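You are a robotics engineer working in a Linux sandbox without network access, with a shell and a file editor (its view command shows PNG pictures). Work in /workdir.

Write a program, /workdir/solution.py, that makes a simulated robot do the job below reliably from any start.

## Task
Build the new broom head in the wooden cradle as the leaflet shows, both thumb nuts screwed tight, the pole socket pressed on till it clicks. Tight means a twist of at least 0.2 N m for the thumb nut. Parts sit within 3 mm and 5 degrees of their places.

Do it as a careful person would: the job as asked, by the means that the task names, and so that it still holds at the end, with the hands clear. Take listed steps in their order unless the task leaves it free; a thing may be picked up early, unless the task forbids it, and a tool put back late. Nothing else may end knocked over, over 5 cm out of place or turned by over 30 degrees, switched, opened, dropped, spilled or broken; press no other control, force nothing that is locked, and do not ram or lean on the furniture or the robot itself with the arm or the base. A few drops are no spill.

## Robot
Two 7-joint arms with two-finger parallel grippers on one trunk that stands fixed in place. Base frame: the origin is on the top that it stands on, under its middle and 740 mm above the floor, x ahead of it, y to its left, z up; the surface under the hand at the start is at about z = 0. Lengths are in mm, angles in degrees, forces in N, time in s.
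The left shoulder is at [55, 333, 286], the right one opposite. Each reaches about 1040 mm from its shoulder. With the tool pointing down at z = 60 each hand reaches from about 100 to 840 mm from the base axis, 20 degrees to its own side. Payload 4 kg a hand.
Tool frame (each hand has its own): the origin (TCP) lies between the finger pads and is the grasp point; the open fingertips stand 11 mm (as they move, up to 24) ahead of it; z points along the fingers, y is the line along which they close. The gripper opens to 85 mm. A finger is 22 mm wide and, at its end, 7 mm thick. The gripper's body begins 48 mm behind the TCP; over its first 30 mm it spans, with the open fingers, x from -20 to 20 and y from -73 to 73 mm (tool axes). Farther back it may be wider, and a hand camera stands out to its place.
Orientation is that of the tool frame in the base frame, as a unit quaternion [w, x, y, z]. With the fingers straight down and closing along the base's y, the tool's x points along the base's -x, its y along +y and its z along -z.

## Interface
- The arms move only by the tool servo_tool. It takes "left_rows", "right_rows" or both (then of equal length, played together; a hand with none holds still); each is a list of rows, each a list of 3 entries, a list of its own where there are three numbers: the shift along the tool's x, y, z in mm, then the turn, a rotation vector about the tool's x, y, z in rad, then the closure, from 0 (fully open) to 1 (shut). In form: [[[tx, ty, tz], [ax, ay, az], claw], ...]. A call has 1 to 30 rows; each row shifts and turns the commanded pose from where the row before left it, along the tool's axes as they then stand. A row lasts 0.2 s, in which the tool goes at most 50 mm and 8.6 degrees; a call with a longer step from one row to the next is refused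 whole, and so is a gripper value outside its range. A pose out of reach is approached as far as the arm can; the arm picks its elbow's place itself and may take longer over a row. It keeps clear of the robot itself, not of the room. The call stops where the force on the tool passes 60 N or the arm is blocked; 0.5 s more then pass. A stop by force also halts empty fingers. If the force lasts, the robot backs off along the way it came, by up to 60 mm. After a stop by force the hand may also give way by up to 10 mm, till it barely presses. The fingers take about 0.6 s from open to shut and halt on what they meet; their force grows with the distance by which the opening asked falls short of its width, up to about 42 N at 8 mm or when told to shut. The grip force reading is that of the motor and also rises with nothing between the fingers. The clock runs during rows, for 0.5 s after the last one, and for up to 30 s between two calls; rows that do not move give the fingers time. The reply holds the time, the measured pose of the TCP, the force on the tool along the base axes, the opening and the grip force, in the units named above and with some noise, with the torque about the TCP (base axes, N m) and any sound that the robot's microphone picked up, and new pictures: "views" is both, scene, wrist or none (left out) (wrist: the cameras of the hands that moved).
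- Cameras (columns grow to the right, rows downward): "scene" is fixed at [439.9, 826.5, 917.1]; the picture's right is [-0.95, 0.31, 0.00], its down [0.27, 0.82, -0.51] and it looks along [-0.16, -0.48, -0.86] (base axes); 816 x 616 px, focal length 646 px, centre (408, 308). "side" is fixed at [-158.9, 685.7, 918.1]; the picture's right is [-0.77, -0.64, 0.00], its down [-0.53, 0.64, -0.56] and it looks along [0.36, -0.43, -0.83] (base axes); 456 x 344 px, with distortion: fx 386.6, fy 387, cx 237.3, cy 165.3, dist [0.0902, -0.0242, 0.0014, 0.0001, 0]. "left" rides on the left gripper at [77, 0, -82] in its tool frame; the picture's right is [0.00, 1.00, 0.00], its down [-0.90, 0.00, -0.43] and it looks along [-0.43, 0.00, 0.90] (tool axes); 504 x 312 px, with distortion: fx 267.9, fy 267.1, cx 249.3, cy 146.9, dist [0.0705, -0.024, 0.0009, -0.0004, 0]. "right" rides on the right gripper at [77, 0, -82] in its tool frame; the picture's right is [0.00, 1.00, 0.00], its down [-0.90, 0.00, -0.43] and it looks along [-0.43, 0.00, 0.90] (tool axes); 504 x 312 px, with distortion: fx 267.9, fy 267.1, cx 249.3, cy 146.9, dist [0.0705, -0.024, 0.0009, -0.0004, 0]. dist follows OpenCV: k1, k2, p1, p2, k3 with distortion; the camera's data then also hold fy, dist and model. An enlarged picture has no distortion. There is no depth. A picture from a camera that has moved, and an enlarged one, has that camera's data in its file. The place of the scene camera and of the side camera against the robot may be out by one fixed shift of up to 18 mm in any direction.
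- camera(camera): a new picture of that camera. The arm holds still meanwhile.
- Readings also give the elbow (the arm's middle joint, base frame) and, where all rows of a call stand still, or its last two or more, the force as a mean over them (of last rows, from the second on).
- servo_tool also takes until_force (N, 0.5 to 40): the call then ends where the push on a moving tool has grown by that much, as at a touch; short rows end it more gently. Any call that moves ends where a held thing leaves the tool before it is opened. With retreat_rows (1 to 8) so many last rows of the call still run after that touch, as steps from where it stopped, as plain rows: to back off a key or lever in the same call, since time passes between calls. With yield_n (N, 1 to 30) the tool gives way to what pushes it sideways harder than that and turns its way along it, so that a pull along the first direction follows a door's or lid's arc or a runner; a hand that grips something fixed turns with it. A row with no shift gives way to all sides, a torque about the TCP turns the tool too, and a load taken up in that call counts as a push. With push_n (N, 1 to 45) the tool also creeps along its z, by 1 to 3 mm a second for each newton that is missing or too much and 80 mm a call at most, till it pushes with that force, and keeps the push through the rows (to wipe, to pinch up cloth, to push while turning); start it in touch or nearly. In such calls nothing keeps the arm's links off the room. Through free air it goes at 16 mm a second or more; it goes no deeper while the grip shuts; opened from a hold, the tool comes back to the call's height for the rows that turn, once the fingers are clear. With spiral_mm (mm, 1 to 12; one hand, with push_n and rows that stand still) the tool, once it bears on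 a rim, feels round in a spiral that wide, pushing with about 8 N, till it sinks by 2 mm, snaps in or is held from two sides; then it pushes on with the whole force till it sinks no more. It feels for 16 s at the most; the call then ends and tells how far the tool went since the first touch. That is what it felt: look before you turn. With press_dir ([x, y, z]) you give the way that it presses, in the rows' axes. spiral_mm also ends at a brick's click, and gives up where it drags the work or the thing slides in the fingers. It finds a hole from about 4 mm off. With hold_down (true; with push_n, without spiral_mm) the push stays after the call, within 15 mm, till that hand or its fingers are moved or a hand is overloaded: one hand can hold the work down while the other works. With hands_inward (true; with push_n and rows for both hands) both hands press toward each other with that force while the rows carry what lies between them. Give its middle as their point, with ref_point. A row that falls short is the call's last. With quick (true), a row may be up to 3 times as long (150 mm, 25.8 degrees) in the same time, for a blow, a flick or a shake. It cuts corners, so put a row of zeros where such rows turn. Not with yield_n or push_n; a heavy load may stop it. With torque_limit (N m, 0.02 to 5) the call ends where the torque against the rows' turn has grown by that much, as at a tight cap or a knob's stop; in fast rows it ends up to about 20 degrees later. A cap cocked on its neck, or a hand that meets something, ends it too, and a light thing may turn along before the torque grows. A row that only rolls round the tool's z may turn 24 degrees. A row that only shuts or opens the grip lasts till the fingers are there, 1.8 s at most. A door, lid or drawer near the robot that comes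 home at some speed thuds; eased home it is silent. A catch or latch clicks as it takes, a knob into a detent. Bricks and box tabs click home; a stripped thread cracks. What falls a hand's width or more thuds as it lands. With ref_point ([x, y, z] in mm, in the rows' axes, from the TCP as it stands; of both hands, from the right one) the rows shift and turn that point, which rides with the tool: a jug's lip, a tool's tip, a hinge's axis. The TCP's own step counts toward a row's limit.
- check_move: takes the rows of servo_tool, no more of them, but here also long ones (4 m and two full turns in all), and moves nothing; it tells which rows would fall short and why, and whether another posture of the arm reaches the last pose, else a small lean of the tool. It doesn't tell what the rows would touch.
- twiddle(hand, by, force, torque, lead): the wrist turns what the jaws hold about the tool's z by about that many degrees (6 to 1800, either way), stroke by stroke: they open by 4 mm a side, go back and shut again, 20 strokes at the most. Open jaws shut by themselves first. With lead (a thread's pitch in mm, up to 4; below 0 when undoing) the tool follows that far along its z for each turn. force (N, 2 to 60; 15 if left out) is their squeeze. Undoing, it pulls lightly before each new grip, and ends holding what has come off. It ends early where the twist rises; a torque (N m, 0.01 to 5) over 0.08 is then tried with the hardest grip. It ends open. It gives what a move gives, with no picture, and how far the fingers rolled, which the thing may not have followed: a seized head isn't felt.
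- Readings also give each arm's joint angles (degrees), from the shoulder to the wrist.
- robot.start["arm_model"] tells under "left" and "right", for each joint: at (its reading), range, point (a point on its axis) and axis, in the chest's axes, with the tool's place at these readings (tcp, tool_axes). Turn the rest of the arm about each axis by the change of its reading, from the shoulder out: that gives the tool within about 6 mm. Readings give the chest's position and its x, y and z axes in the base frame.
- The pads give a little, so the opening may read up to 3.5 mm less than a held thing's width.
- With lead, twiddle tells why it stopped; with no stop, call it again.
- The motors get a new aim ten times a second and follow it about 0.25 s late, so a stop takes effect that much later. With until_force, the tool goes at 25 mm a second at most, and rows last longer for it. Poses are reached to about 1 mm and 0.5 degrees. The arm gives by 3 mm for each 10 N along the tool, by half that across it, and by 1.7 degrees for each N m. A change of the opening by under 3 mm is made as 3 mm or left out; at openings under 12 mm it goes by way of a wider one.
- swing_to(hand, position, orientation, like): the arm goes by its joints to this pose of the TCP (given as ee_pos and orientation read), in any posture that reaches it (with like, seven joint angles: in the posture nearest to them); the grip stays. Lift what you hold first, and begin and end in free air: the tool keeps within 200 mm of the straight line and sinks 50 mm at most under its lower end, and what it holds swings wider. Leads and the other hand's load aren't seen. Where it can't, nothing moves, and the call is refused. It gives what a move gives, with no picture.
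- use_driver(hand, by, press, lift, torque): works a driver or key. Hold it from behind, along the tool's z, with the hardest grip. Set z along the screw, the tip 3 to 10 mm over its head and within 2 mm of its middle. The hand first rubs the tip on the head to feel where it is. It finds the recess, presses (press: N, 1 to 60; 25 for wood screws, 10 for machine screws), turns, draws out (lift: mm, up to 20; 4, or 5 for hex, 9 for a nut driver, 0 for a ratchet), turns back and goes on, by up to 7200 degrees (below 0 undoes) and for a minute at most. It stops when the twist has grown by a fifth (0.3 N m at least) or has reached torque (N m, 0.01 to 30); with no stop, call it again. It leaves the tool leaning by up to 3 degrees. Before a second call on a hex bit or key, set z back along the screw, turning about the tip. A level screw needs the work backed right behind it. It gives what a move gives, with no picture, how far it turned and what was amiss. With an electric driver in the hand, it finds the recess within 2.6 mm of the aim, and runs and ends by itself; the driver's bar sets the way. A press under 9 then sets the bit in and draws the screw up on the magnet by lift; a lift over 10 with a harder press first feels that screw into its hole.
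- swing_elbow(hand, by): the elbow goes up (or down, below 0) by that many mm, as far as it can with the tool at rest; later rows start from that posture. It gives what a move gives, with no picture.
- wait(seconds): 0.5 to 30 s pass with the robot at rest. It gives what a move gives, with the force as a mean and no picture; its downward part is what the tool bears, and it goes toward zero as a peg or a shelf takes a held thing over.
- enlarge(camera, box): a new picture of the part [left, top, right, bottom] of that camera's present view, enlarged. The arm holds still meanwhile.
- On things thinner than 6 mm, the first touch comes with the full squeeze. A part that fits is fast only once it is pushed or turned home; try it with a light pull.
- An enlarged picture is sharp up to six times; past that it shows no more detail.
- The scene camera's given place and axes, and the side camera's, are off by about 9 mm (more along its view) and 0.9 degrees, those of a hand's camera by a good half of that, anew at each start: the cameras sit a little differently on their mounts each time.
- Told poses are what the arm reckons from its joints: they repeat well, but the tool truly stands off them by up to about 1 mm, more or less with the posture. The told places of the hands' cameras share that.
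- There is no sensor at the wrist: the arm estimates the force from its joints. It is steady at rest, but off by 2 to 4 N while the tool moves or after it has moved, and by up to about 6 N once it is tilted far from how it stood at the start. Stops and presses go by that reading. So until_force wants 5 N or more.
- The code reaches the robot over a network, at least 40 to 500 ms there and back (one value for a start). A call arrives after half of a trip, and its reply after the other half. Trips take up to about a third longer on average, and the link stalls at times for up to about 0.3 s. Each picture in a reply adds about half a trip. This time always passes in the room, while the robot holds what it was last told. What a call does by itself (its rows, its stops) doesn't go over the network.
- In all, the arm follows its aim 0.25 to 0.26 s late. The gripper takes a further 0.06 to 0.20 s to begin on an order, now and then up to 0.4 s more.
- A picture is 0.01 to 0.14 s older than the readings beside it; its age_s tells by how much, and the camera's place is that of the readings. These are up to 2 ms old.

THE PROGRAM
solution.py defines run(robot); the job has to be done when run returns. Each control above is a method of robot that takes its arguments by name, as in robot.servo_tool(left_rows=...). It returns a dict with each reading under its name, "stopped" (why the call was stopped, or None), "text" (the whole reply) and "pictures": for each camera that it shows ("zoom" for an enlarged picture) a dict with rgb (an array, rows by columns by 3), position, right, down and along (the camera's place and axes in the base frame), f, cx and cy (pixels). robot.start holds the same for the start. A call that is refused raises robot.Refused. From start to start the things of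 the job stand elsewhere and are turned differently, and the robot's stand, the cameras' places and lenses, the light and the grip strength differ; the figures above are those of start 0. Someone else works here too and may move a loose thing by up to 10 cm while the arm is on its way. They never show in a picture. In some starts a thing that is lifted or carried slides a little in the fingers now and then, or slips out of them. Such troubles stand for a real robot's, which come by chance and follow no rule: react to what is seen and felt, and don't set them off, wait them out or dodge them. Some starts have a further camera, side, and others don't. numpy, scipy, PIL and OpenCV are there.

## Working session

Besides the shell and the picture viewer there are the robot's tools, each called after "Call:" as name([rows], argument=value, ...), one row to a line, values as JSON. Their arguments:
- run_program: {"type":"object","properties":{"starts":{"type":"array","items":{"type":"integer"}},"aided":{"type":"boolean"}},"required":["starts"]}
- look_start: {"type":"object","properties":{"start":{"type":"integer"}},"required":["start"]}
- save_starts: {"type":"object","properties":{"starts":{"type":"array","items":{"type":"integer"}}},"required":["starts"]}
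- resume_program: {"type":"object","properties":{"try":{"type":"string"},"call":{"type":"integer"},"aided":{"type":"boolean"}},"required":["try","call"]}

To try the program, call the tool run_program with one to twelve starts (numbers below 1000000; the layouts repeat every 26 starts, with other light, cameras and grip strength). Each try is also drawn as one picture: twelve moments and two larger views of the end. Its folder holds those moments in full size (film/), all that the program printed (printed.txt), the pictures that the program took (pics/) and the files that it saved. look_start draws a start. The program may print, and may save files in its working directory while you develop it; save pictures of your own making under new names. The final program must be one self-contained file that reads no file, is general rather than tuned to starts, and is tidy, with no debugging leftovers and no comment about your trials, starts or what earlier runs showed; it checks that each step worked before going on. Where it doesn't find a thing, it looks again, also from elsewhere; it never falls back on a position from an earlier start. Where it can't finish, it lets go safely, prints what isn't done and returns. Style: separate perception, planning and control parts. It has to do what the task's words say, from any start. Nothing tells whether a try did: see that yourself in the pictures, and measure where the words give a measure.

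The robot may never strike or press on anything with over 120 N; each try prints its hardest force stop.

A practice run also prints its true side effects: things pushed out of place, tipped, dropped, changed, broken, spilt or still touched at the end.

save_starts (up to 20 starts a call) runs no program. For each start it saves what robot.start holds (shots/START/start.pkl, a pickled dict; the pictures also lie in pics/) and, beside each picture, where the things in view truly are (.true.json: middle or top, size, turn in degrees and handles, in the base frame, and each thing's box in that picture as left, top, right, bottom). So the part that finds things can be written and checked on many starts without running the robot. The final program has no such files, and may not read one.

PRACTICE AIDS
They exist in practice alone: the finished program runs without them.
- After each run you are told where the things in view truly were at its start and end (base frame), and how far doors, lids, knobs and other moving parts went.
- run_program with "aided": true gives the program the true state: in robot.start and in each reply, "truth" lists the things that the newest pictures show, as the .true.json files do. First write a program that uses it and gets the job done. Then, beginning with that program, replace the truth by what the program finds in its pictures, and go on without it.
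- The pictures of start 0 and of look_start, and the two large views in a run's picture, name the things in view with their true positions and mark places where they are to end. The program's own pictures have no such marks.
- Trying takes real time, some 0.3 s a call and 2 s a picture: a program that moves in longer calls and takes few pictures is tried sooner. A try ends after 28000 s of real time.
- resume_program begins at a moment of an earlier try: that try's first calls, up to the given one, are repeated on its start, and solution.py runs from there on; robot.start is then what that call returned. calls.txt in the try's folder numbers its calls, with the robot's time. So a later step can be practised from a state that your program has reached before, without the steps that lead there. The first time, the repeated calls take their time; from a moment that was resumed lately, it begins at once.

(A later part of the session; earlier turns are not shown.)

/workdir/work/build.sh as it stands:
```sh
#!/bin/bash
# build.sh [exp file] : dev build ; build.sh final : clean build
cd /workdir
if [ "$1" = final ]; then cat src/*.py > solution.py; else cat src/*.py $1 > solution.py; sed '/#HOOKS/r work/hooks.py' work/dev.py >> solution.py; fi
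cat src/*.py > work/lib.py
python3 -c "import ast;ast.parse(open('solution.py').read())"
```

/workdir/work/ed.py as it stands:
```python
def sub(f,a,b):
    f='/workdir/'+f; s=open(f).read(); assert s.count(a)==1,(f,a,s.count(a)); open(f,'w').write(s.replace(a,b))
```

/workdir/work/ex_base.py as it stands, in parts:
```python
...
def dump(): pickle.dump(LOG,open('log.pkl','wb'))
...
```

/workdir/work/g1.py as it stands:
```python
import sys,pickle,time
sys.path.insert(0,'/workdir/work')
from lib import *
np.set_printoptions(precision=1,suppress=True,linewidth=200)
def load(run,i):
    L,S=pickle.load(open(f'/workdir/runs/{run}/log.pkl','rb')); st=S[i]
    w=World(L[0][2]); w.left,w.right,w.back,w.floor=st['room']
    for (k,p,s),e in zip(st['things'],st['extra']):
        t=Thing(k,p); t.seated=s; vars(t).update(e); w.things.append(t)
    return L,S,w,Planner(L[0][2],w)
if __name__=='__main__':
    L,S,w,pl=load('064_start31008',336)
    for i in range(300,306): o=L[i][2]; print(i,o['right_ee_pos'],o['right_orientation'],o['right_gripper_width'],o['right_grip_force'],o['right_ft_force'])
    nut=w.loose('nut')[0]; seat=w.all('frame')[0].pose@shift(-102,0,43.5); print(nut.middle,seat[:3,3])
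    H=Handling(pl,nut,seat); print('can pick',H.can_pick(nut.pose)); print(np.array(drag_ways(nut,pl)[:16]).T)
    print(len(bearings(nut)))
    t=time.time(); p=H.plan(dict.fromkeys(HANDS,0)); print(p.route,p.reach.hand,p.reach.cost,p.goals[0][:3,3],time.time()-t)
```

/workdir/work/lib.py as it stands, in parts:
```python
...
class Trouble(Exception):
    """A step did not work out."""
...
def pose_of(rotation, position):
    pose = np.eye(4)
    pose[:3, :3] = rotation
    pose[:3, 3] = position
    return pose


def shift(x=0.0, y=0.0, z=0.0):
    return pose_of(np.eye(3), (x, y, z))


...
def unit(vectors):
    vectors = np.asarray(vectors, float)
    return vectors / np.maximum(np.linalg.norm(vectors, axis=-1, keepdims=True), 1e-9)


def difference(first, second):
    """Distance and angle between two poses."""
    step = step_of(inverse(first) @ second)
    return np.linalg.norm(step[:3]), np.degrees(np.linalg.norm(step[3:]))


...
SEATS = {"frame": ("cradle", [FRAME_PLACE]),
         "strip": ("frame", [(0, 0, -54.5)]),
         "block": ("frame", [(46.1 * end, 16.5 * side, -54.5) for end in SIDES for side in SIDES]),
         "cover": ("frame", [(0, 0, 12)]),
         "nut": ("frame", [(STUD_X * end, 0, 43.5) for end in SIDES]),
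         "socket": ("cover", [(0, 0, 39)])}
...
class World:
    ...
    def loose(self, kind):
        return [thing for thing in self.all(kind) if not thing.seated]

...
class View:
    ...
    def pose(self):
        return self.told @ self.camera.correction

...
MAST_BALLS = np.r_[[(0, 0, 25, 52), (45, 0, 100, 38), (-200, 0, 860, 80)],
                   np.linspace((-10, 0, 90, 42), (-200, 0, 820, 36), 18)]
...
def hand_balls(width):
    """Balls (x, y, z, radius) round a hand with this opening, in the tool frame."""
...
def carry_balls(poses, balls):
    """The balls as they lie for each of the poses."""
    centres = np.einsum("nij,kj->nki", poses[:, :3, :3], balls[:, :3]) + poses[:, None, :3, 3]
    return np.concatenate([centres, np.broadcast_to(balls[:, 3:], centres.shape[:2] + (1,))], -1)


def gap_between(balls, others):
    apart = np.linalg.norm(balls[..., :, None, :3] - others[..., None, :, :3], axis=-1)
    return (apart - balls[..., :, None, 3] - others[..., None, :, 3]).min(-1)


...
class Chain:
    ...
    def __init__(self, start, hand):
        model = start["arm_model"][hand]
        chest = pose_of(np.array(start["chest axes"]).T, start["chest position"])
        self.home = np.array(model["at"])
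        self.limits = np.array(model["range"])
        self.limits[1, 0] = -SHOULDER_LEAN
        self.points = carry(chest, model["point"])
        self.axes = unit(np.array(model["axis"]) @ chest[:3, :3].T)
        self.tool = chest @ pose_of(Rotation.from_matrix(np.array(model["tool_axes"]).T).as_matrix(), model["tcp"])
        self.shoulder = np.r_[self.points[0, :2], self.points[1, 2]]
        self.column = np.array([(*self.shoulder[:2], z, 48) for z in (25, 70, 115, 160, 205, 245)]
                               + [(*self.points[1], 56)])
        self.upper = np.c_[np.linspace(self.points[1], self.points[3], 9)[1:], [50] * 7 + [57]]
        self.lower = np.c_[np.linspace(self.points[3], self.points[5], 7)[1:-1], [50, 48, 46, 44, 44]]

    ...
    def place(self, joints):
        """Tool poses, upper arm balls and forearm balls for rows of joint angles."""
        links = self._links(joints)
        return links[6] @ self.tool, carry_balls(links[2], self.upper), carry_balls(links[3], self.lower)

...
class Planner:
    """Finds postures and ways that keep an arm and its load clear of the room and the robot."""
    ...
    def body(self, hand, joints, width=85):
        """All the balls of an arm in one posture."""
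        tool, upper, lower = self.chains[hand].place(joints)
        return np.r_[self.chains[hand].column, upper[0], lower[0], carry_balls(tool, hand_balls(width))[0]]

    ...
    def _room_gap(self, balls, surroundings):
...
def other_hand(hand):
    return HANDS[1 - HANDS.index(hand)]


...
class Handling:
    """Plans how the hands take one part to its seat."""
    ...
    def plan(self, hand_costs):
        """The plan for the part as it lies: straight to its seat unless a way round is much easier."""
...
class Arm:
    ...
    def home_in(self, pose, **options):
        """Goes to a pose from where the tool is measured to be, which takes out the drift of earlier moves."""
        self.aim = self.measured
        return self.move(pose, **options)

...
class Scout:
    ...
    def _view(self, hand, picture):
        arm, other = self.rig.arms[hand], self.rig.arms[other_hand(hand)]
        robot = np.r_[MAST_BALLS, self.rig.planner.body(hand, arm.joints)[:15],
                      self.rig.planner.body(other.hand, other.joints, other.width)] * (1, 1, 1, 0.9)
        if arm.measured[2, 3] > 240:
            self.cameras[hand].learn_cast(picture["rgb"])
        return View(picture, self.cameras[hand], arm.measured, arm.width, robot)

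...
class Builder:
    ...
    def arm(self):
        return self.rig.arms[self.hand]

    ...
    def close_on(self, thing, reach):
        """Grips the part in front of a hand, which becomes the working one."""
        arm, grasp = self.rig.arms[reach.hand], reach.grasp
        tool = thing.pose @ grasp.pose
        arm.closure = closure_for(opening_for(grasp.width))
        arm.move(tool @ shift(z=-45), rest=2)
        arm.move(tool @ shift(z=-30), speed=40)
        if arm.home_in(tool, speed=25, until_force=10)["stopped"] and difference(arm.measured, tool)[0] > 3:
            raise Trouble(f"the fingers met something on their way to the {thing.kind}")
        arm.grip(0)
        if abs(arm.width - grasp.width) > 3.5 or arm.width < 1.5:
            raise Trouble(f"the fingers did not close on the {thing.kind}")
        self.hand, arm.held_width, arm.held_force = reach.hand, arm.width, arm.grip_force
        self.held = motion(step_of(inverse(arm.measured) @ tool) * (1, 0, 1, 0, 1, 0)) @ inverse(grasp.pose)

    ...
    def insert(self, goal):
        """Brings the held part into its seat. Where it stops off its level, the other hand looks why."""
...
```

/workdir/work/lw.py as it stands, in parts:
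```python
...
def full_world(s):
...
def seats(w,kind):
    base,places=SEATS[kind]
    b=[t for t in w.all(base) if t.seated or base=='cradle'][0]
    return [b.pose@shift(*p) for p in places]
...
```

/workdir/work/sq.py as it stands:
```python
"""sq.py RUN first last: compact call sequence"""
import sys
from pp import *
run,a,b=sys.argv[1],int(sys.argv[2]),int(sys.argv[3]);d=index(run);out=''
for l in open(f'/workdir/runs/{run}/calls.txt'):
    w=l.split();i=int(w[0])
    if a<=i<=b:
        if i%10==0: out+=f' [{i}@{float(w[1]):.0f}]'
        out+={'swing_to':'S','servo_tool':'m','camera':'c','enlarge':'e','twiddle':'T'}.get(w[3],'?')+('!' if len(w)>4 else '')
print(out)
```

View /workdir/work/m.png

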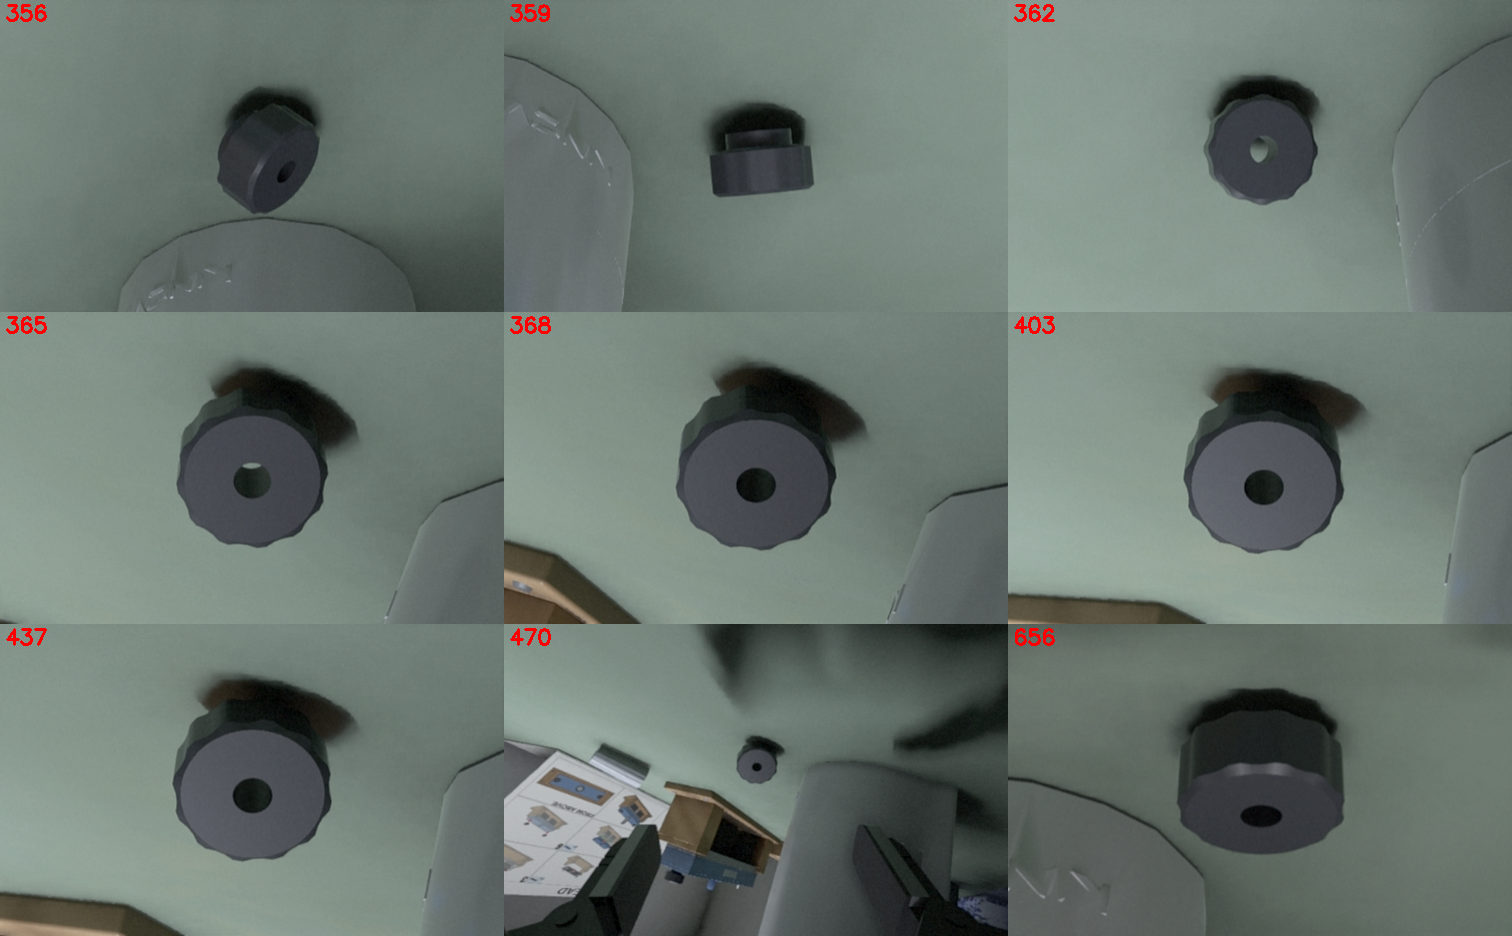

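```bash
cd /workdir && cp solution.py work/final_v13.py && cat > solution.py <<'E'
import pickle
def run(robot):
    s = robot.start
    print(' | '.join(l for l in s['text'].split('\n') if not l.startswith(('left_', 'chest', 'clock'))))
    pickle.dump({k: v for k, v in s.items() if k != 'pictures'}, open('s.pkl', 'wb'))
    for step in ([0, 0, 30], [10, 0, 0], [-10, 0, 0], [0, 10, 0], [0, -10, 0]):
        r = robot.check_move(right_rows=[[step, [0, 0, 0], 0.5]])
        print(step, sorted(k for k in r if not k.startswith(('left_', 'right_'))) if step[2] else '', r['text'][:330])
E
sed -n 140,172p src/30_planning.py
```

```text
        return np.r_[MAST_BALLS, self.body(other_hand(hand), other_joints, other_width)], self.world.besides(*without)

    def _room_gap(self, balls, surroundings):
        robot, things = surroundings
        centres, radii = balls[..., :3], balls[..., 3]
        back, left, right = self.world.walls()
        gap = np.minimum.reduce([back - centres[..., 0], left - centres[..., 1], centres[..., 1] - right]) - radii
        gap = np.minimum(gap, gap_between(balls, robot) - self.OWN_GAP)
        for thing in things:
            local = carry(inverse(thing.pose), centres)
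            near = (np.maximum(thing.shape.low - local, local - thing.shape.high).max(-1) - radii
                    < 2 * self.WANTED_GAP)
            gap[near] = np.minimum(gap[near], thing.shape.distance(local[near]) - radii[near])
        return gap

    def _hand_gaps(self, hand, tools, balls, surroundings):
        """The gap round each ball of the hand, and its height over the table, for each tool pose."""
        placed = carry_balls(tools, balls)
        gaps = np.minimum(self._room_gap(placed, surroundings), gap_between(placed, self.chains[hand].column))
        return gaps, placed[..., 2] - placed[..., 3] - self.world.floor

    def _arm_gap(self, hand, joints, balls, surroundings):
        tools, upper, lower = self.chains[hand].place(joints)
        links = np.concatenate([upper[:, 1:], lower], 1)
        gap = np.minimum(self._room_gap(links, surroundings), links[..., 2] - links[..., 3] - self.world.floor)
        return np.minimum(gap.min(1), gap_between(carry_balls(tools, balls), upper).min(1)), tools

    def gap(self, hand, joints, balls, surroundings):
        """The least gap round the arm for each row of joint angles."""
        gap, tools = self._arm_gap(hand, joints, balls, surroundings)
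        return np.minimum(gap, np.minimum(*self._hand_gaps(hand, tools, balls, surroundings)).min(1))

    def least_gaps(self, hand, poses, balls, surroundings):
```

Call:
resume_program(try="071_start31024", call=371)

```text
start 31024: the program ran to its end; ended at 948 s after 5 calls; force stops 0; side effects: none; picture: runs/072_start31024/film.png
truly, at the start (base frame, mm): slotted frame middle [452.0, -128.0, 25.0], turned -86.0 degrees; bristle block middle [222.0, 224.0, 50.0], turned -86.0 degrees; bristle block middle [278.0, 229.0, 50.0], turned -86.0 degrees; bristle block middle [229.0, 125.0, 50.0], turned -86.0 degrees; bristle block middle [285.0, 129.0, 50.0], turned -86.0 degrees; squeegee strip middle [459.0, 198.0, 50.0], turned -103.0 degrees; head cover middle [196.0, -311.0, 23.0], turned -80.0 degrees; thumb nut middle [571.0, -385.0, 8.0], turned -155.0 degrees; thumb nut middle [422.0, -501.0, 8.0], turned 42.0 degrees; pole socket middle [343.0, -318.0, 15.0], turned -63.0 degrees; refill carton middle [660.0, -530.0, 60.0], turned -96.0 degrees; leaflet middle [624.0, -90.0, 133.0], turned -90.0 degrees; strip holder middle [458.0, 198.0, 15.0], turned -103.0 degrees; bristle holder middle [253.0, 177.0, 18.0], turned -86.0 degrees
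truly, at the end (base frame, mm): slotted frame middle [299.0, -89.0, 99.0], turned -90.0 degrees; bristle block middle [282.0, -43.0, 64.0], turned -90.0 degrees; bristle block middle [315.0, -43.0, 64.0], turned -90.0 degrees; bristle block middle [282.0, -135.0, 64.0], turned -90.0 degrees; bristle block middle [315.0, -135.0, 64.0], turned -90.0 degrees; squeegee strip middle [299.0, -89.0, 64.0], turned 90.0 degrees; head cover middle [299.0, -89.0, 109.0], turned -90.0 degrees; thumb nut middle [299.0, -191.0, 120.0], turned -123.0 degrees; thumb nut middle [124.0, -382.0, 12.0], turned 152.0 degrees; pole socket middle [343.0, -318.0, 15.0], turned -63.0 degrees
right_ee_pos: [94.6, -414.4, 58.2] | right_orientation: [0.403, -0.583, 0.7, 0.084] | right_ft_force: [-0.2, 0.6, 0.4] | right_moment: [-0.28, -0.16, -0.23] | right_gripper_width: 42.7 | right_grip_force: 0.1 | right_joint angles: [-124.7, 48.0, -16.3, 136.2, -4.0, 43.6, 12.1] | right_elbow: [-122.0, -582.8, 569.0] | right hand out of reach, approached as far as the arm can: row 1 (row 1: the arm would meet the robot's body; short by 4.0 mm and 0.0 degrees) | right joints allow a turn about the tool's z of: [0.0, -80.0] | head pan, tilt: [-4.4, 61.2]
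[0, 0, 30] ['pictures', 'right hand would fall short', 'stopped', 'text'] right hand would fall short: row 1 (row 1: the arm would meet the robot's body; short by 30.0 mm and 0.0 degrees; no clear posture reaches the last pose from here)
[10, 0, 0]  every row is in reach
[-10, 0, 0]  right hand would fall short: row 1 (row 1: the arm would meet the robot's body; short by 10.0 mm and 0.0 degrees; no clear posture reaches the last pose from here)
[0, 10, 0]  right hand would fall short: row 1 (row 1: the arm would meet the robot's body; short by 10.0 mm and 0.0 degrees; no clear posture reaches the last pose from here; it does with the tool turned by [0.0, 23.0, 20.0] degrees about the base axes)
[0, -10, 0]  every row is in reach
```

```bash
cd /workdir && cp solution.py work/probe.py && cp work/final_v13.py solution.py && md5sum solution.py
```

```text
7384405502c0aafb57be97c6e4b9259a  solution.py
```

```bash
cd /workdir/work && cat > g8.py <<'E'
from g1 import *
L,S,w,pl=load('064_start31008',336)
o=pickle.load(open('/workdir/runs/072_start31024/s.pkl','rb'))
print(o['chest position'],L[0][2]['chest position'],o['chest axes'])
st=dict(L[0][2]); st['chest position'],st['chest axes']=o['chest position'],o['chest axes']; pl=Planner(st,w)
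T=pose_of(Rotation.from_quat(np.roll(o['right_orientation'],-1)).as_matrix(),o['right_ee_pos'])
ch=pl.chains['right']; tool,up,lo=ch.place(np.array(o['right_joint angles'])); print(tool[0][:3,3],T[:3,3],ch.shoulder)
hb=hand_balls(o['right_gripper_width'])
for d in ([0,0,0],[0,0,10],[10,0,0],[-10,0,0],[0,10,0],[0,-10,0],[0,0,30]):
    b=carry_balls((T@shift(*d))[None],hb)[0]; g=gap_between(b,ch.column); k=g.argsort()[:3]
    print(d,'col',g[k],hb[k].tolist(),'upper %.0f'%gap_between(b,up[0]).min(),'fore-col %.0f'%gap_between(lo[0],ch.column).min(), 'open85 %.1f'%gap_between(carry_balls((T@shift(*d))[None],hand_balls(85))[0],ch.column).min())
E
python3 g8.py
```

```text
[-0.1, -0.1, 285.7] [-0.1, -0.1, 285.9] [[1.0, 0.0, 0.0], [0.0, 1.0, 0.0], [0.0, 0.0, 1.0]]
[  94.5 -414.6   58.2] [  94.6 -414.4   58.2] [  59.9 -330.1  285.7]
[0, 0, 0] col [14.5 18.3 22. ] [[-6.5, 25.35, 17.290384615384614, 4.5], [-6.5, 25.35, 7.790384615384614, 6.0], [0.0, 26.35, -3.209615384615386, 11.0]] upper 117 fore-col 190 open85 11.3
[0, 0, 10] col [ 9.4 12.7 17.2] [[-6.5, 25.35, 17.290384615384614, 4.5], [-6.5, 25.35, 7.790384615384614, 6.0], [0.0, 26.35, -3.209615384615386, 11.0]] upper 117 fore-col 190 open85 4.0
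[10, 0, 0] col [20.2 24.1 28.9] [[-6.5, 25.35, 17.290384615384614, 4.5], [-6.5, 25.35, 7.790384615384614, 6.0], [6.5, 25.35, 17.290384615384614, 4.5]] upper 127 fore-col 190 open85 17.2
[-10, 0, 0] col [ 9.   9.5 13.4] [[-6.5, 25.35, 17.290384615384614, 4.5], [-6.5, 25.35, 7.790384615384614, 6.0], [0.0, 26.35, -3.209615384615386, 11.0]] upper 107 fore-col 190 open85 5.7
[0, 10, 0] col [ 8.6 13.4 16.8] [[-6.5, 25.35, 17.290384615384614, 4.5], [-6.5, 25.35, 7.790384615384614, 6.0], [6.5, 25.35, 17.290384615384614, 4.5]] upper 118 fore-col 190 open85 8.6
[0, -10, 0] col [21.3 22.5 25.7] [[-6.5, 25.35, 17.290384615384614, 4.5], [-6.5, 25.35, 7.790384615384614, 6.0], [0.0, 26.35, -3.209615384615386, 11.0]] upper 116 fore-col 190 open85 15.3
[0, 0, 30] col [3.3 3.9 6.3] [[-6.5, 25.35, 17.290384615384614, 4.5], [-6.5, 25.35, 7.790384615384614, 6.0], [0.0, 26.35, -3.209615384615386, 11.0]] upper 116 fore-col 190 open85 -7.4
```

```bash
cd /workdir && (cd work && cp lib.py lib_v13.py && cat lw.py | tail -22) && python3 - <<'E'
import sys; sys.path.insert(0,'work')
from ed import sub
sub('src/30_planning.py','''        self.column = np.array([(*self.shoulder[:2], z, 48) for z in (25, 70, 115, 160, 205, 245)]
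                               + [(*self.points[1], 56)])
''','''        self.column = np.array([(*self.shoulder[:2], z, 48) for z in range(5, 246, 24)] + [(*self.points[1], 56)])
''')
sub('src/30_planning.py','''        gaps = np.minimum(self._room_gap(placed, surroundings), gap_between(placed, self.chains[hand].column))
        return gaps, placed[..., 2] - placed[..., 3] - self.world.floor
''','''        column_gaps = gap_between(placed, self.chains[hand].column) - self.OWN_GAP
        heights = placed[..., 2] - placed[..., 3] - self.world.floor
        return np.minimum(self._room_gap(placed, surroundings), column_gaps), heights
''')
sub('src/50_scout.py','''        arm, other = self.rig.arms[hand], self.rig.arms[other_hand(hand)]
        robot = np.r_[MAST_BALLS, self.rig.planner.body(hand, arm.joints)[:15],
''','''        arm, other, chain = self.rig.arms[hand], self.rig.arms[other_hand(hand)], self.rig.planner.chains[hand]
        robot = np.r_[MAST_BALLS, chain.column, chain.place(arm.joints)[1][0],
''')
E
cd work; python3 sq.py 071_start31026 260 600; python3 sq.py 071_start31025 330 600; grep -n "column" ../src/*.py | cut -c1-110
```

```text
    w.back=c[0]+80-25; w.right=c[1]-290+20; w.left=c[1]+1110-20
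    return st,w
def seats(w,kind):
    base,places=SEATS[kind]
    b=[t for t in w.all(base) if t.seated or base=='cradle'][0]
    return [b.pose@shift(*p) for p in places]
if __name__=='__main__':
  for s in range(20):
    st,w=full_world(s);pl=Planner(st,w);out=[];t0=time.time()
    for kind in SEATS:
        for seat in seats(w,kind):
            t=(w.loose(kind)or[None])[0]
            if t is None: out.append(kind+'?');continue
            p=Handling(pl,t,seat).plan(dict(left=0,right=0))
            if p.route=='table': g=p.goals;out.append(f'VIA{g[0][:2,3].round()}{yaw(g[0],kind):.0f}:{p.reach.hand[0]}{p.reach.cost:.1f}');t.pose=g[0];p=Handling(pl,t,seat).plan(dict(left=0,right=0));assert p.route=='seat'
            b=p.reach
            if b.hand:
                tilt=slant((t.pose@b.grasp.pose)[:3,2])
                out.append(f'{kind[:2]}:{b.hand[0]}{b.cost:.1f}'+(f'/{tilt:.0f}' if tilt>1 else ''))
            else: out.append(f'{kind}:NONE{t.middle[:2].round()}')
            t.pose=seat;t.seated=True
    print(s,*out,round(time.time()-t0))
 [260@592]SScemcemmm [270@603]mmmSScmmmm [280@620]mmmSceSSce [290@640]SSSScemcem [300@652]mmmmmSScmm [310@669]mmmmmmmSce [320@684]SceSSScmcm [330@702]mmmmmSScmm [340@719]mmmmmmmSce [350@750]SSceScemce [360@765]mmmmmmSScc [370@777]mmmmmmSceS [380@794]ceScemmmTT [390@977]TmmmSceSce [400@994]Scemcemmmm [410@1005]mmSSccmmmm [420@1019]mmSceSSceS [430@1041]SSScemmmTT [440@1228]TmmmSceSce [450@1244]SSSceSceSS [460@1260]SScemcemmm [470@1270]mmmSmmmmmm [480@1288]SSScemcemm [490@1302]mmmmSSSScc [500@1318]mmmmmmSceS [510@1332]ceSmmmmmmm [520@1352]mmmmmSceSc [530@1363]eSceSceSce [540@1373]SceScemmmm [550@1386]mmmmSceSce [560@1397]SceSceS
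 [330@894]SceSSceSSS [340@913]Scemcemmmm [350@923]mmSSSccmmm [360@940]mmmSceSceS [370@954]mmmmmmmmmm [380@972]mSceSceSce [390@983]SceSceSceS [400@995]cmmmmmmmmS [410@1010]ceSceSceSc [420@1019]eS
../src/00_geometry.py:159:        edges = [column[real] for column in edges]
../src/00_geometry.py:171:        return [np.array(column) for column in zip(*rows)]
../src/20_perception.py:164:        row, column = np.unravel_index(best.argmax(), best.shape)
../src/20_perception.py:165:        heading = headings[scores[:, row, column].argmax()]
../src/20_perception.py:166:        found.append((float(best[row, column]), rest_pose(kind, xs[column + half],
../src/20_perception.py:167:        cv2.circle(best, (int(column), int(row)), int(np.clip(extent, 20, 38) / ce
../src/20_perception.py:176:    rows, columns = np.flatnonzero(table.sum(1) > 20), np.flatnonzero(table.sum(0)
../src/20_perception.py:177:    return (xs[columns[-1]], ys[rows[-1]], ys[rows[0]]) if len(rows) and len(colum
../src/20_perception.py:276:        offsets, weights = (np.concatenate(column) for column in zip(*found))
../src/30_planning.py:56:        self.column = np.array([(*self.shoulder[:2], z, 48) for z in range(5, 246, 24
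../src/30_planning.py:135:        return np.r_[self.chains[hand].column, upper[0], lower[0], carry_balls(tool,
../src/30_planning.py:157:        column_gaps = gap_between(placed, self.chains[hand].column) - self.OWN_GAP
../src/30_planning.py:159:        return np.minimum(self._room_gap(placed, surroundings), column_gaps), height
../src/35_grasps.py:196:    stands = np.concatenate([MAST_BALLS, *(chain.column for chain in planner.chains.va
../src/50_scout.py:29:        robot = np.r_[MAST_BALLS, chain.column, chain.place(arm.joints)[1][0],
```

View /workdir/runs/071_start31026/film.png

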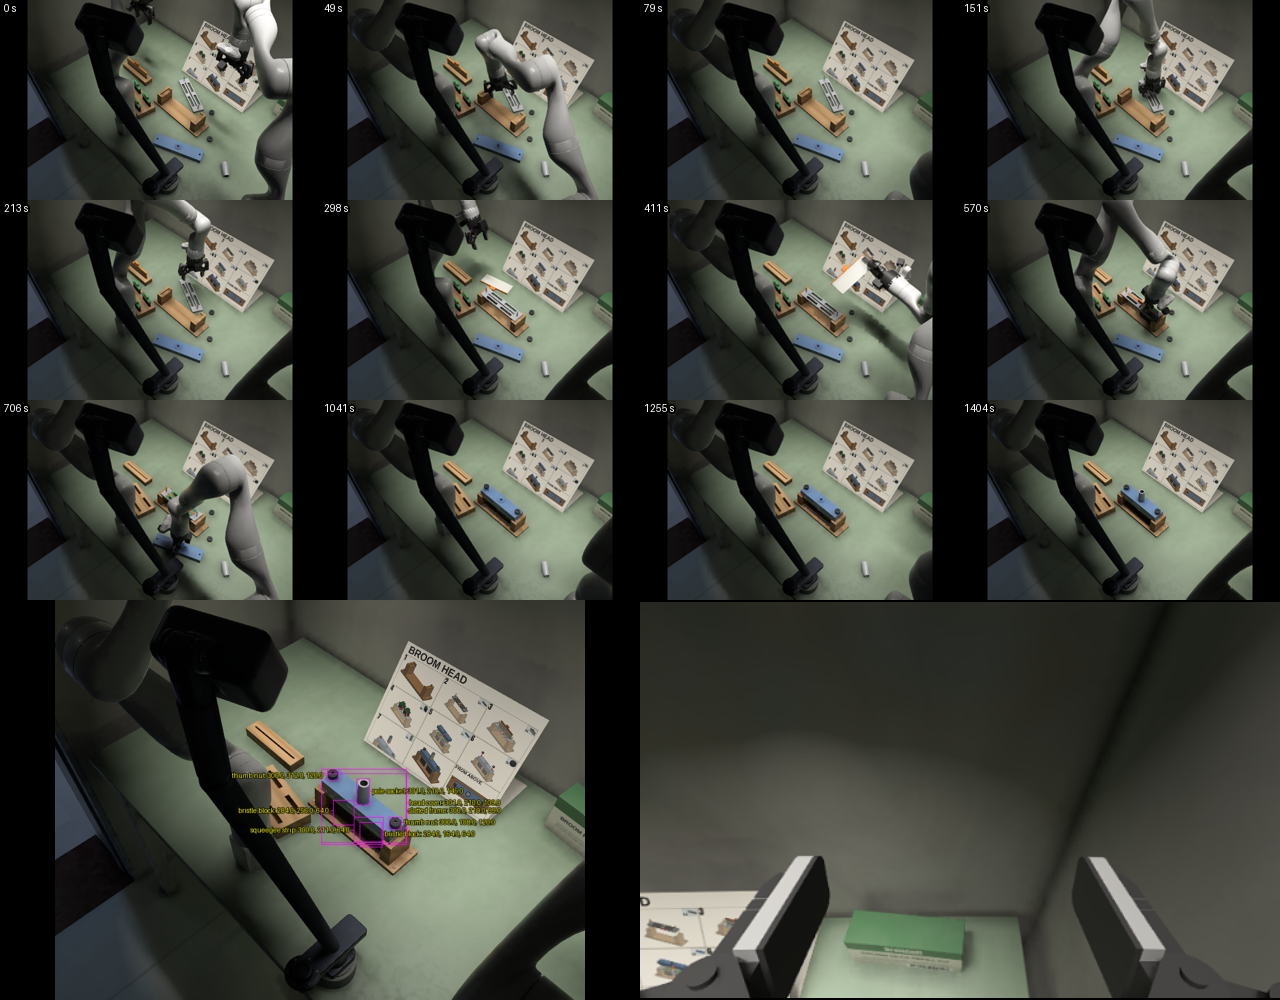

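```bash
cd /workdir && timeout 250 python3 - <<'E'
import pickle,glob,re
for p in sorted(glob.glob('/workdir/runs/06[34]*/log.pkl')+glob.glob('/workdir/runs/070*/log.pkl')):
    L,S=pickle.load(open(p,'rb'))
    out=[]
    for i,(n,k,o) in enumerate(L):
        if k.get('push_n',0)>=20:
            h='left' if 'left_rows' in k else 'right'
            out.append(f"{k['push_n']}:F{o[h+'_ft_force'][2]:.0f},z{o[h+'_ee_pos'][2]:.1f}"+('*' if 'snap' in o['text'] else '')+(' STOP' if o['stopped'] else ''))
    print(p[14:29],*out,flush=True)
E
cat > solution.py <<'E'
def run(robot):
    s = robot.start
    print(s['stopped'], '|', ' | '.join(l for l in s['text'].split('\n') if 'force' in l or 'heard' in l or 'ee_pos' in l))
E
```

```text
063_start31000/ 20:F20,z202.9 30:F30,z198.5* 38:F37,z198.5
063_start31001/ 20:F20,z203.7 30:F30,z198.9* 38:F40,z198.8
063_start31002/ 20:F19,z199.6* 30:F30,z199.6
063_start31003/ 20:F20,z204.3 30:F30,z203.0 38:F38,z199.1* 45:F45,z199.0
063_start31004/ 20:F21,z204.1 30:F30,z202.9 38:F38,z199.1* 45:F46,z198.9
063_start31005/ 20:F19,z203.5 30:F30,z198.8* 38:F37,z198.7
064_start31006/ 20:F20,z202.1 30:F30,z198.3* 38:F38,z198.2
064_start31007/ 20:F20,z203.0 30:F30,z199.0* 38:F40,z198.9
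064_start31008/
064_start31009/ 20:F20,z204.1 30:F29,z198.9* 38:F38,z198.8
064_start31010/ 20:F21,z198.5* 30:F30,z198.3
064_start31011/ 20:F20,z204.5 30:F30,z203.5 38:F38,z199.3* 45:F45,z199.2
070_start31012/ 20:F21,z203.1 30:F30,z198.7* 38:F38,z198.5
070_start31013/ 20:F20,z203.6 30:F29,z198.9* 38:F38,z198.6
070_start31014/
070_start31015/ 20:F20,z198.8* 30:F29,z198.8
070_start31016/ 20:F19,z199.2* 30:F31,z199.1
070_start31017/ 20:F20,z203.6 30:F30,z198.5* 38:F38,z198.4
```

Call:
resume_program(try="071_start31026", call=520)

```text
start 31026: the program ran to its end; ended at 1353 s after 0 calls; force stops 0; side effects: head socket is still touched; picture: runs/073_start31026/film.png
truly, at the start (base frame, mm): slotted frame middle [428.0, 258.0, 25.0], turned 64.0 degrees; bristle block middle [176.0, 472.0, 50.0], turned -101.0 degrees; bristle block middle [231.0, 461.0, 50.0], turned -101.0 degrees; bristle block middle [156.0, 374.0, 50.0], turned -101.0 degrees; bristle block middle [211.0, 363.0, 50.0], turned -101.0 degrees; squeegee strip middle [324.0, 572.0, 50.0], turned -91.0 degrees; head cover middle [150.0, 79.0, 23.0], turned -67.0 degrees; thumb nut middle [417.0, 105.0, 8.0], turned -128.0 degrees; thumb nut middle [291.0, 11.0, 8.0], turned -88.0 degrees; pole socket middle [223.0, -134.0, 15.0], turned -132.0 degrees; strip holder middle [323.0, 572.0, 15.0], turned -91.0 degrees; leaflet middle [624.0, 210.0, 133.0], turned -90.0 degrees; bristle holder middle [194.0, 418.0, 18.0], turned -101.0 degrees
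truly, at the end (base frame, mm): slotted frame middle [301.0, 211.0, 99.0], turned 90.0 degrees; bristle block middle [285.0, 164.0, 64.0], turned 90.0 degrees; bristle block middle [318.0, 164.0, 64.0], turned -90.0 degrees; bristle block middle [284.0, 256.0, 64.0], turned -90.0 degrees; bristle block middle [317.0, 256.0, 64.0], turned -90.0 degrees; squeegee strip middle [301.0, 211.0, 64.0], turned 90.0 degrees; head cover middle [301.0, 211.0, 108.0], turned -90.0 degrees; thumb nut middle [301.0, 109.0, 120.0], turned -154.0 degrees; thumb nut middle [301.0, 313.0, 120.0], turned -112.0 degrees; pole socket middle [301.0, 211.0, 145.0], turned 20.0 degrees; bristle holder middle [194.0, 418.0, 18.0], turned -101.0 degrees; leaflet middle [624.0, 210.0, 133.0], turned -90.0 degrees; strip holder middle [323.0, 572.0, 15.0], turned -91.0 degrees
None | left_ee_pos: [302.3, 211.4, 198.7] | left_ft_force: [-8.8, 4.9, 46.4] | left_mean force: [-8.57, 4.83, 44.79] | left_grip_force: 26.9 | right_ee_pos: [413.4, -329.3, 763.6] | right_ft_force: [0.1, 0.3, -0.7] | right_mean force: [0.15, 0.27, -0.67] | right_grip_force: 0.0
```

```bash
cd /workdir && cp solution.py work/probe.py && cp work/final_v13.py solution.py && sed -n 513,524p runs/071_start31026/calls.txt | tr '\n' ';'
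```

```text
513 1336.7 s servo_tool;514 1337.8 s servo_tool;515 1338.8 s servo_tool;516 1341.8 s servo_tool;517 1344.7 s servo_tool;518 1347.5 s servo_tool;519 1348.7 s servo_tool;520 1351.6 s servo_tool;521 1352.7 s servo_tool;522 1353.7 s servo_tool;523 1355.0 s servo_tool;524 1356.6 s servo_tool;
```

```bash
cd /workdir && python3 - <<'E'
import sys; sys.path.insert(0,'work')
from ed import sub
sub('src/60_job.py','''        if arm.home_in(tool, speed=25, until_force=10)["stopped"] and difference(arm.measured, tool)[0] > 3:
            raise Trouble(f"the fingers met something on their way to the {thing.kind}")
''','''        arm.home_in(tool, speed=25, until_force=10)
        if difference(arm.measured, tool)[0] > 3:
            arm.aim = arm.measured
            raise Trouble(f"the fingers did not get as far as the {thing.kind}")
''')
E
work/build.sh final; cd work; sed -i 's/  for s in range(20):/  for s in range(int(sys.argv[1]),20,2):/' lw.py; export OMP_NUM_THREADS=1 OPENBLAS_NUM_THREADS=1; (timeout 280 python3 -u lw.py 0 > a.txt 2>&1 & timeout 280 python3 -u lw.py 1 > b.txt 2>&1; wait); cat a.txt b.txt | sort -n | sed 's/bl:[lr][0-9.]* //g'; timeout 100 python3 - <<'E'
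import pickle,glob,sys
from lib import *
worst=[]
for p in sorted(glob.glob('/workdir/runs/070*/log.pkl'))[:5]:
    L,S=pickle.load(open(p,'rb'))
    for i,(n,k,o) in enumerate(L[:-1]):
        if k.get('until_force')==10 and not o['stopped']:
            h='left' if 'left_rows' in k else 'right'
            worst.append(round(float(np.linalg.norm(S[i+1]['arms'][h][0][:3,3]-o[h+'_ee_pos'])),1))
print(len(worst),sorted(worst)[-8:])
E
```

```text
0 fr:r3.2 st:l0.2 bl:l1.0/15 bl:l1.0/15 bl:l1.0/15 co:r1.0/15 nu:l0.0 nu:l0.0 VIA[ 430. -160.]-180:r2.2 so:l9.7/45 3
1 fr:r0.0 st:r0.0 bl:r2.2/15 bl:r1.0/15 bl:r0.9/15 co:r1.0/15 nu:r0.0 nu:l0.0 VIA[ 301. -461.]135:r1.5 so:l11.7/32 2
2 fr:l2.6/15 st:l0.2 bl:l1.0/15 bl:l1.0/15 co:l0.7 nu:l0.9/15 nu:r0.0 so:l12.8/60 2
3 fr:r0.0 st:l0.0 bl:l1.0/15 bl:l1.0/15 co:l1.0/15 nu:r0.0 nu:r1.3/15 VIA[ 301. -461.]135:r0.9 so:l11.7/32 3
4 fr:r0.1 st:l1.2/15 bl:l5.6/30 bl:l1.7/15 bl:l1.0/15 bl:l1.0/15 co:r0.4 nu:l1.0/15 nu:r0.0 VIA[ 390. -160.]-180:r1.0 so:l9.8/45 3
5 fr:l1.3 st:l0.0 bl:r1.0/15 bl:r0.9/15 co:l1.9 nu:l0.2 nu:l0.5 so:r12.6/30 2
6 fr:l0.0 st:l0.0 bl:l1.0/15 bl:l0.9/15 co:l2.4 nu:r1.3/15 nu:r0.0 so:r10.0/45 2
7 fr:r0.0 st:l0.0 bl:l1.0/15 bl:l0.9/15 co:r0.9/15 nu:r0.6 nu:r0.0 so:r12.1/32 2
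8 fr:l0.7 st:l0.2 bl:l1.1/15 bl:l1.0/15 bl:l5.3/30 bl:r2.9/15 co:r2.2/15 nu:l0.0 nu:r0.0 VIA[ 310. -120.]-180:l0.0 so:l10.3/45 3
9 fr:l0.7 st:l0.2 bl:l1.1/15 bl:l1.0/15 bl:l3.9/30 bl:l1.8/15 co:l4.1/15 nu:r2.7/15 nu:r0.0 VIA[310. -40.]-180:l1.0 so:r10.9/30 3
10 fr:r0.0 st:l0.7 bl:l1.8/15 bl:l1.0/15 bl:l1.0/15 co:l1.0/15 nu:l0.7 nu:l0.0 so:l14.1/32 2
11 fr:l0.0 st:l0.0 bl:l1.0/15 bl:l1.0/15 co:r0.3 nu:r0.0 nu:l4.9/30 so:l9.2/45 2
12 fr:l0.0 st:r0.0 bl:r0.9/15 bl:r0.9/15 co:r0.1 nu:l1.0/15 nu:r0.1 VIA[ 320. -510.]90:r1.1 so:l9.7/45 3
13 fr:l0.0 st:l0.0 bl:r1.0/15 bl:l0.9/15 co:r1.7/15 nu:l0.4 nu:r0.3 VIA[ 301. -461.]135:r0.9 so:l12.2/32 2
14 fr:l0.0 st:l0.0 bl:r0.9/15 bl:l0.9/15 co:r1.7/15 nu:l1.5/15 nu:r0.1 VIA[ 421. -501.]135:r2.7 so:l9.4/45 2
15 fr:l0.0 st:l0.0 bl:r1.9/15 bl:r1.0/15 bl:l0.9/15 co:l2.0 nu:l0.0 nu:r0.0 so:r10.5/45 2
16 fr:r0.0 st:l1.1/15 bl:l5.3/30 bl:l2.4/15 bl:l2.4/15 bl:l1.0/15 co:l1.3/15 nu:r1.0/15 nu:r5.0/15 VIA[ 301. -301.]135:l0.9 so:l9.4/45 3
17 fr:r2.7 st:l0.2 bl:l1.0/15 bl:l1.4/15 bl:l1.0/15 co:l0.3 nu:l0.0 nu:r0.0 so:r11.9/60 2
18 fr:l0.4 st:l0.0 bl:r1.0/15 bl:l1.0/15 co:r0.5 nu:l0.2 nu:l1.9/15 VIA[ 301. -461.]135:r1.6 so:l11.7/32 2
19 fr:r0.0 st:l0.0 bl:r1.1/15 bl:l1.0/15 bl:r1.1/15 co:l0.4 nu:l4.5/15 nu:l0.0 VIA[ 301. -501.]135:r8.7 so:l11.7/32 3
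92 [1.1, 1.1, 1.2, 1.2, 1.2, 1.2, 1.3, 1.4]
```

```bash
cd /workdir/work && cat > g9.py <<'E'
from lw import *
np.set_printoptions(precision=2,suppress=True)
st,w=full_world(6);pl=Planner(st,w)
for kind in SEATS:
    for n,seat in enumerate(seats(w,kind)):
        t=w.loose(kind)[0]
        if kind=='nut' and n==1:
            for mid,ax in [((124,-382,12),(-.34,-.65,.68)),((124,-382,8),(0,0,-1)),((135,-333,13.3),(0,1,0))]:
                z=unit(np.array(ax,float)); x=unit(np.cross(z,[.01,0,1])) ; t.pose=pose_of(np.c_[x,np.cross(z,x),z],np.array(mid)-8*z); t.fallen=True
                t0=time.time(); p=Handling(pl,t,seat).plan(dict(left=0,right=0)); b=p.reach
                print(mid,p.route,b.hand,round(b.cost,1),round(time.time()-t0),b.hand and ((t.pose@b.grasp.pose)[:3,1],(t.pose@b.grasp.pose)[:3,2]),flush=True)
            raise SystemExit
        t.pose=seat;t.seated=True
E
timeout 240 python3 g9.py; cd ..; awk 'length>120' src/*.py; rm -rf work/src_v14; cp -r src work/src_v14; work/build.sh final; cp solution.py work/final_v14.py; md5sum solution.py
```

```text
(124, -382, 12) seat right 11.5 4 (array([-0.89,  0.46,  0.  ]), array([ 0.33,  0.63, -0.71]))
(124, -382, 8) table right 13.9 6 (array([0., 1., 0.]), array([-0.87,  0.  , -0.5 ]))
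(135, -333, 13.3) table right 8.2 5 (array([ 0., -1.,  0.]), array([-0.64,  0.  , -0.77]))
dd9b46bac85cebfa95cf0bf58520c8e8  solution.py
```

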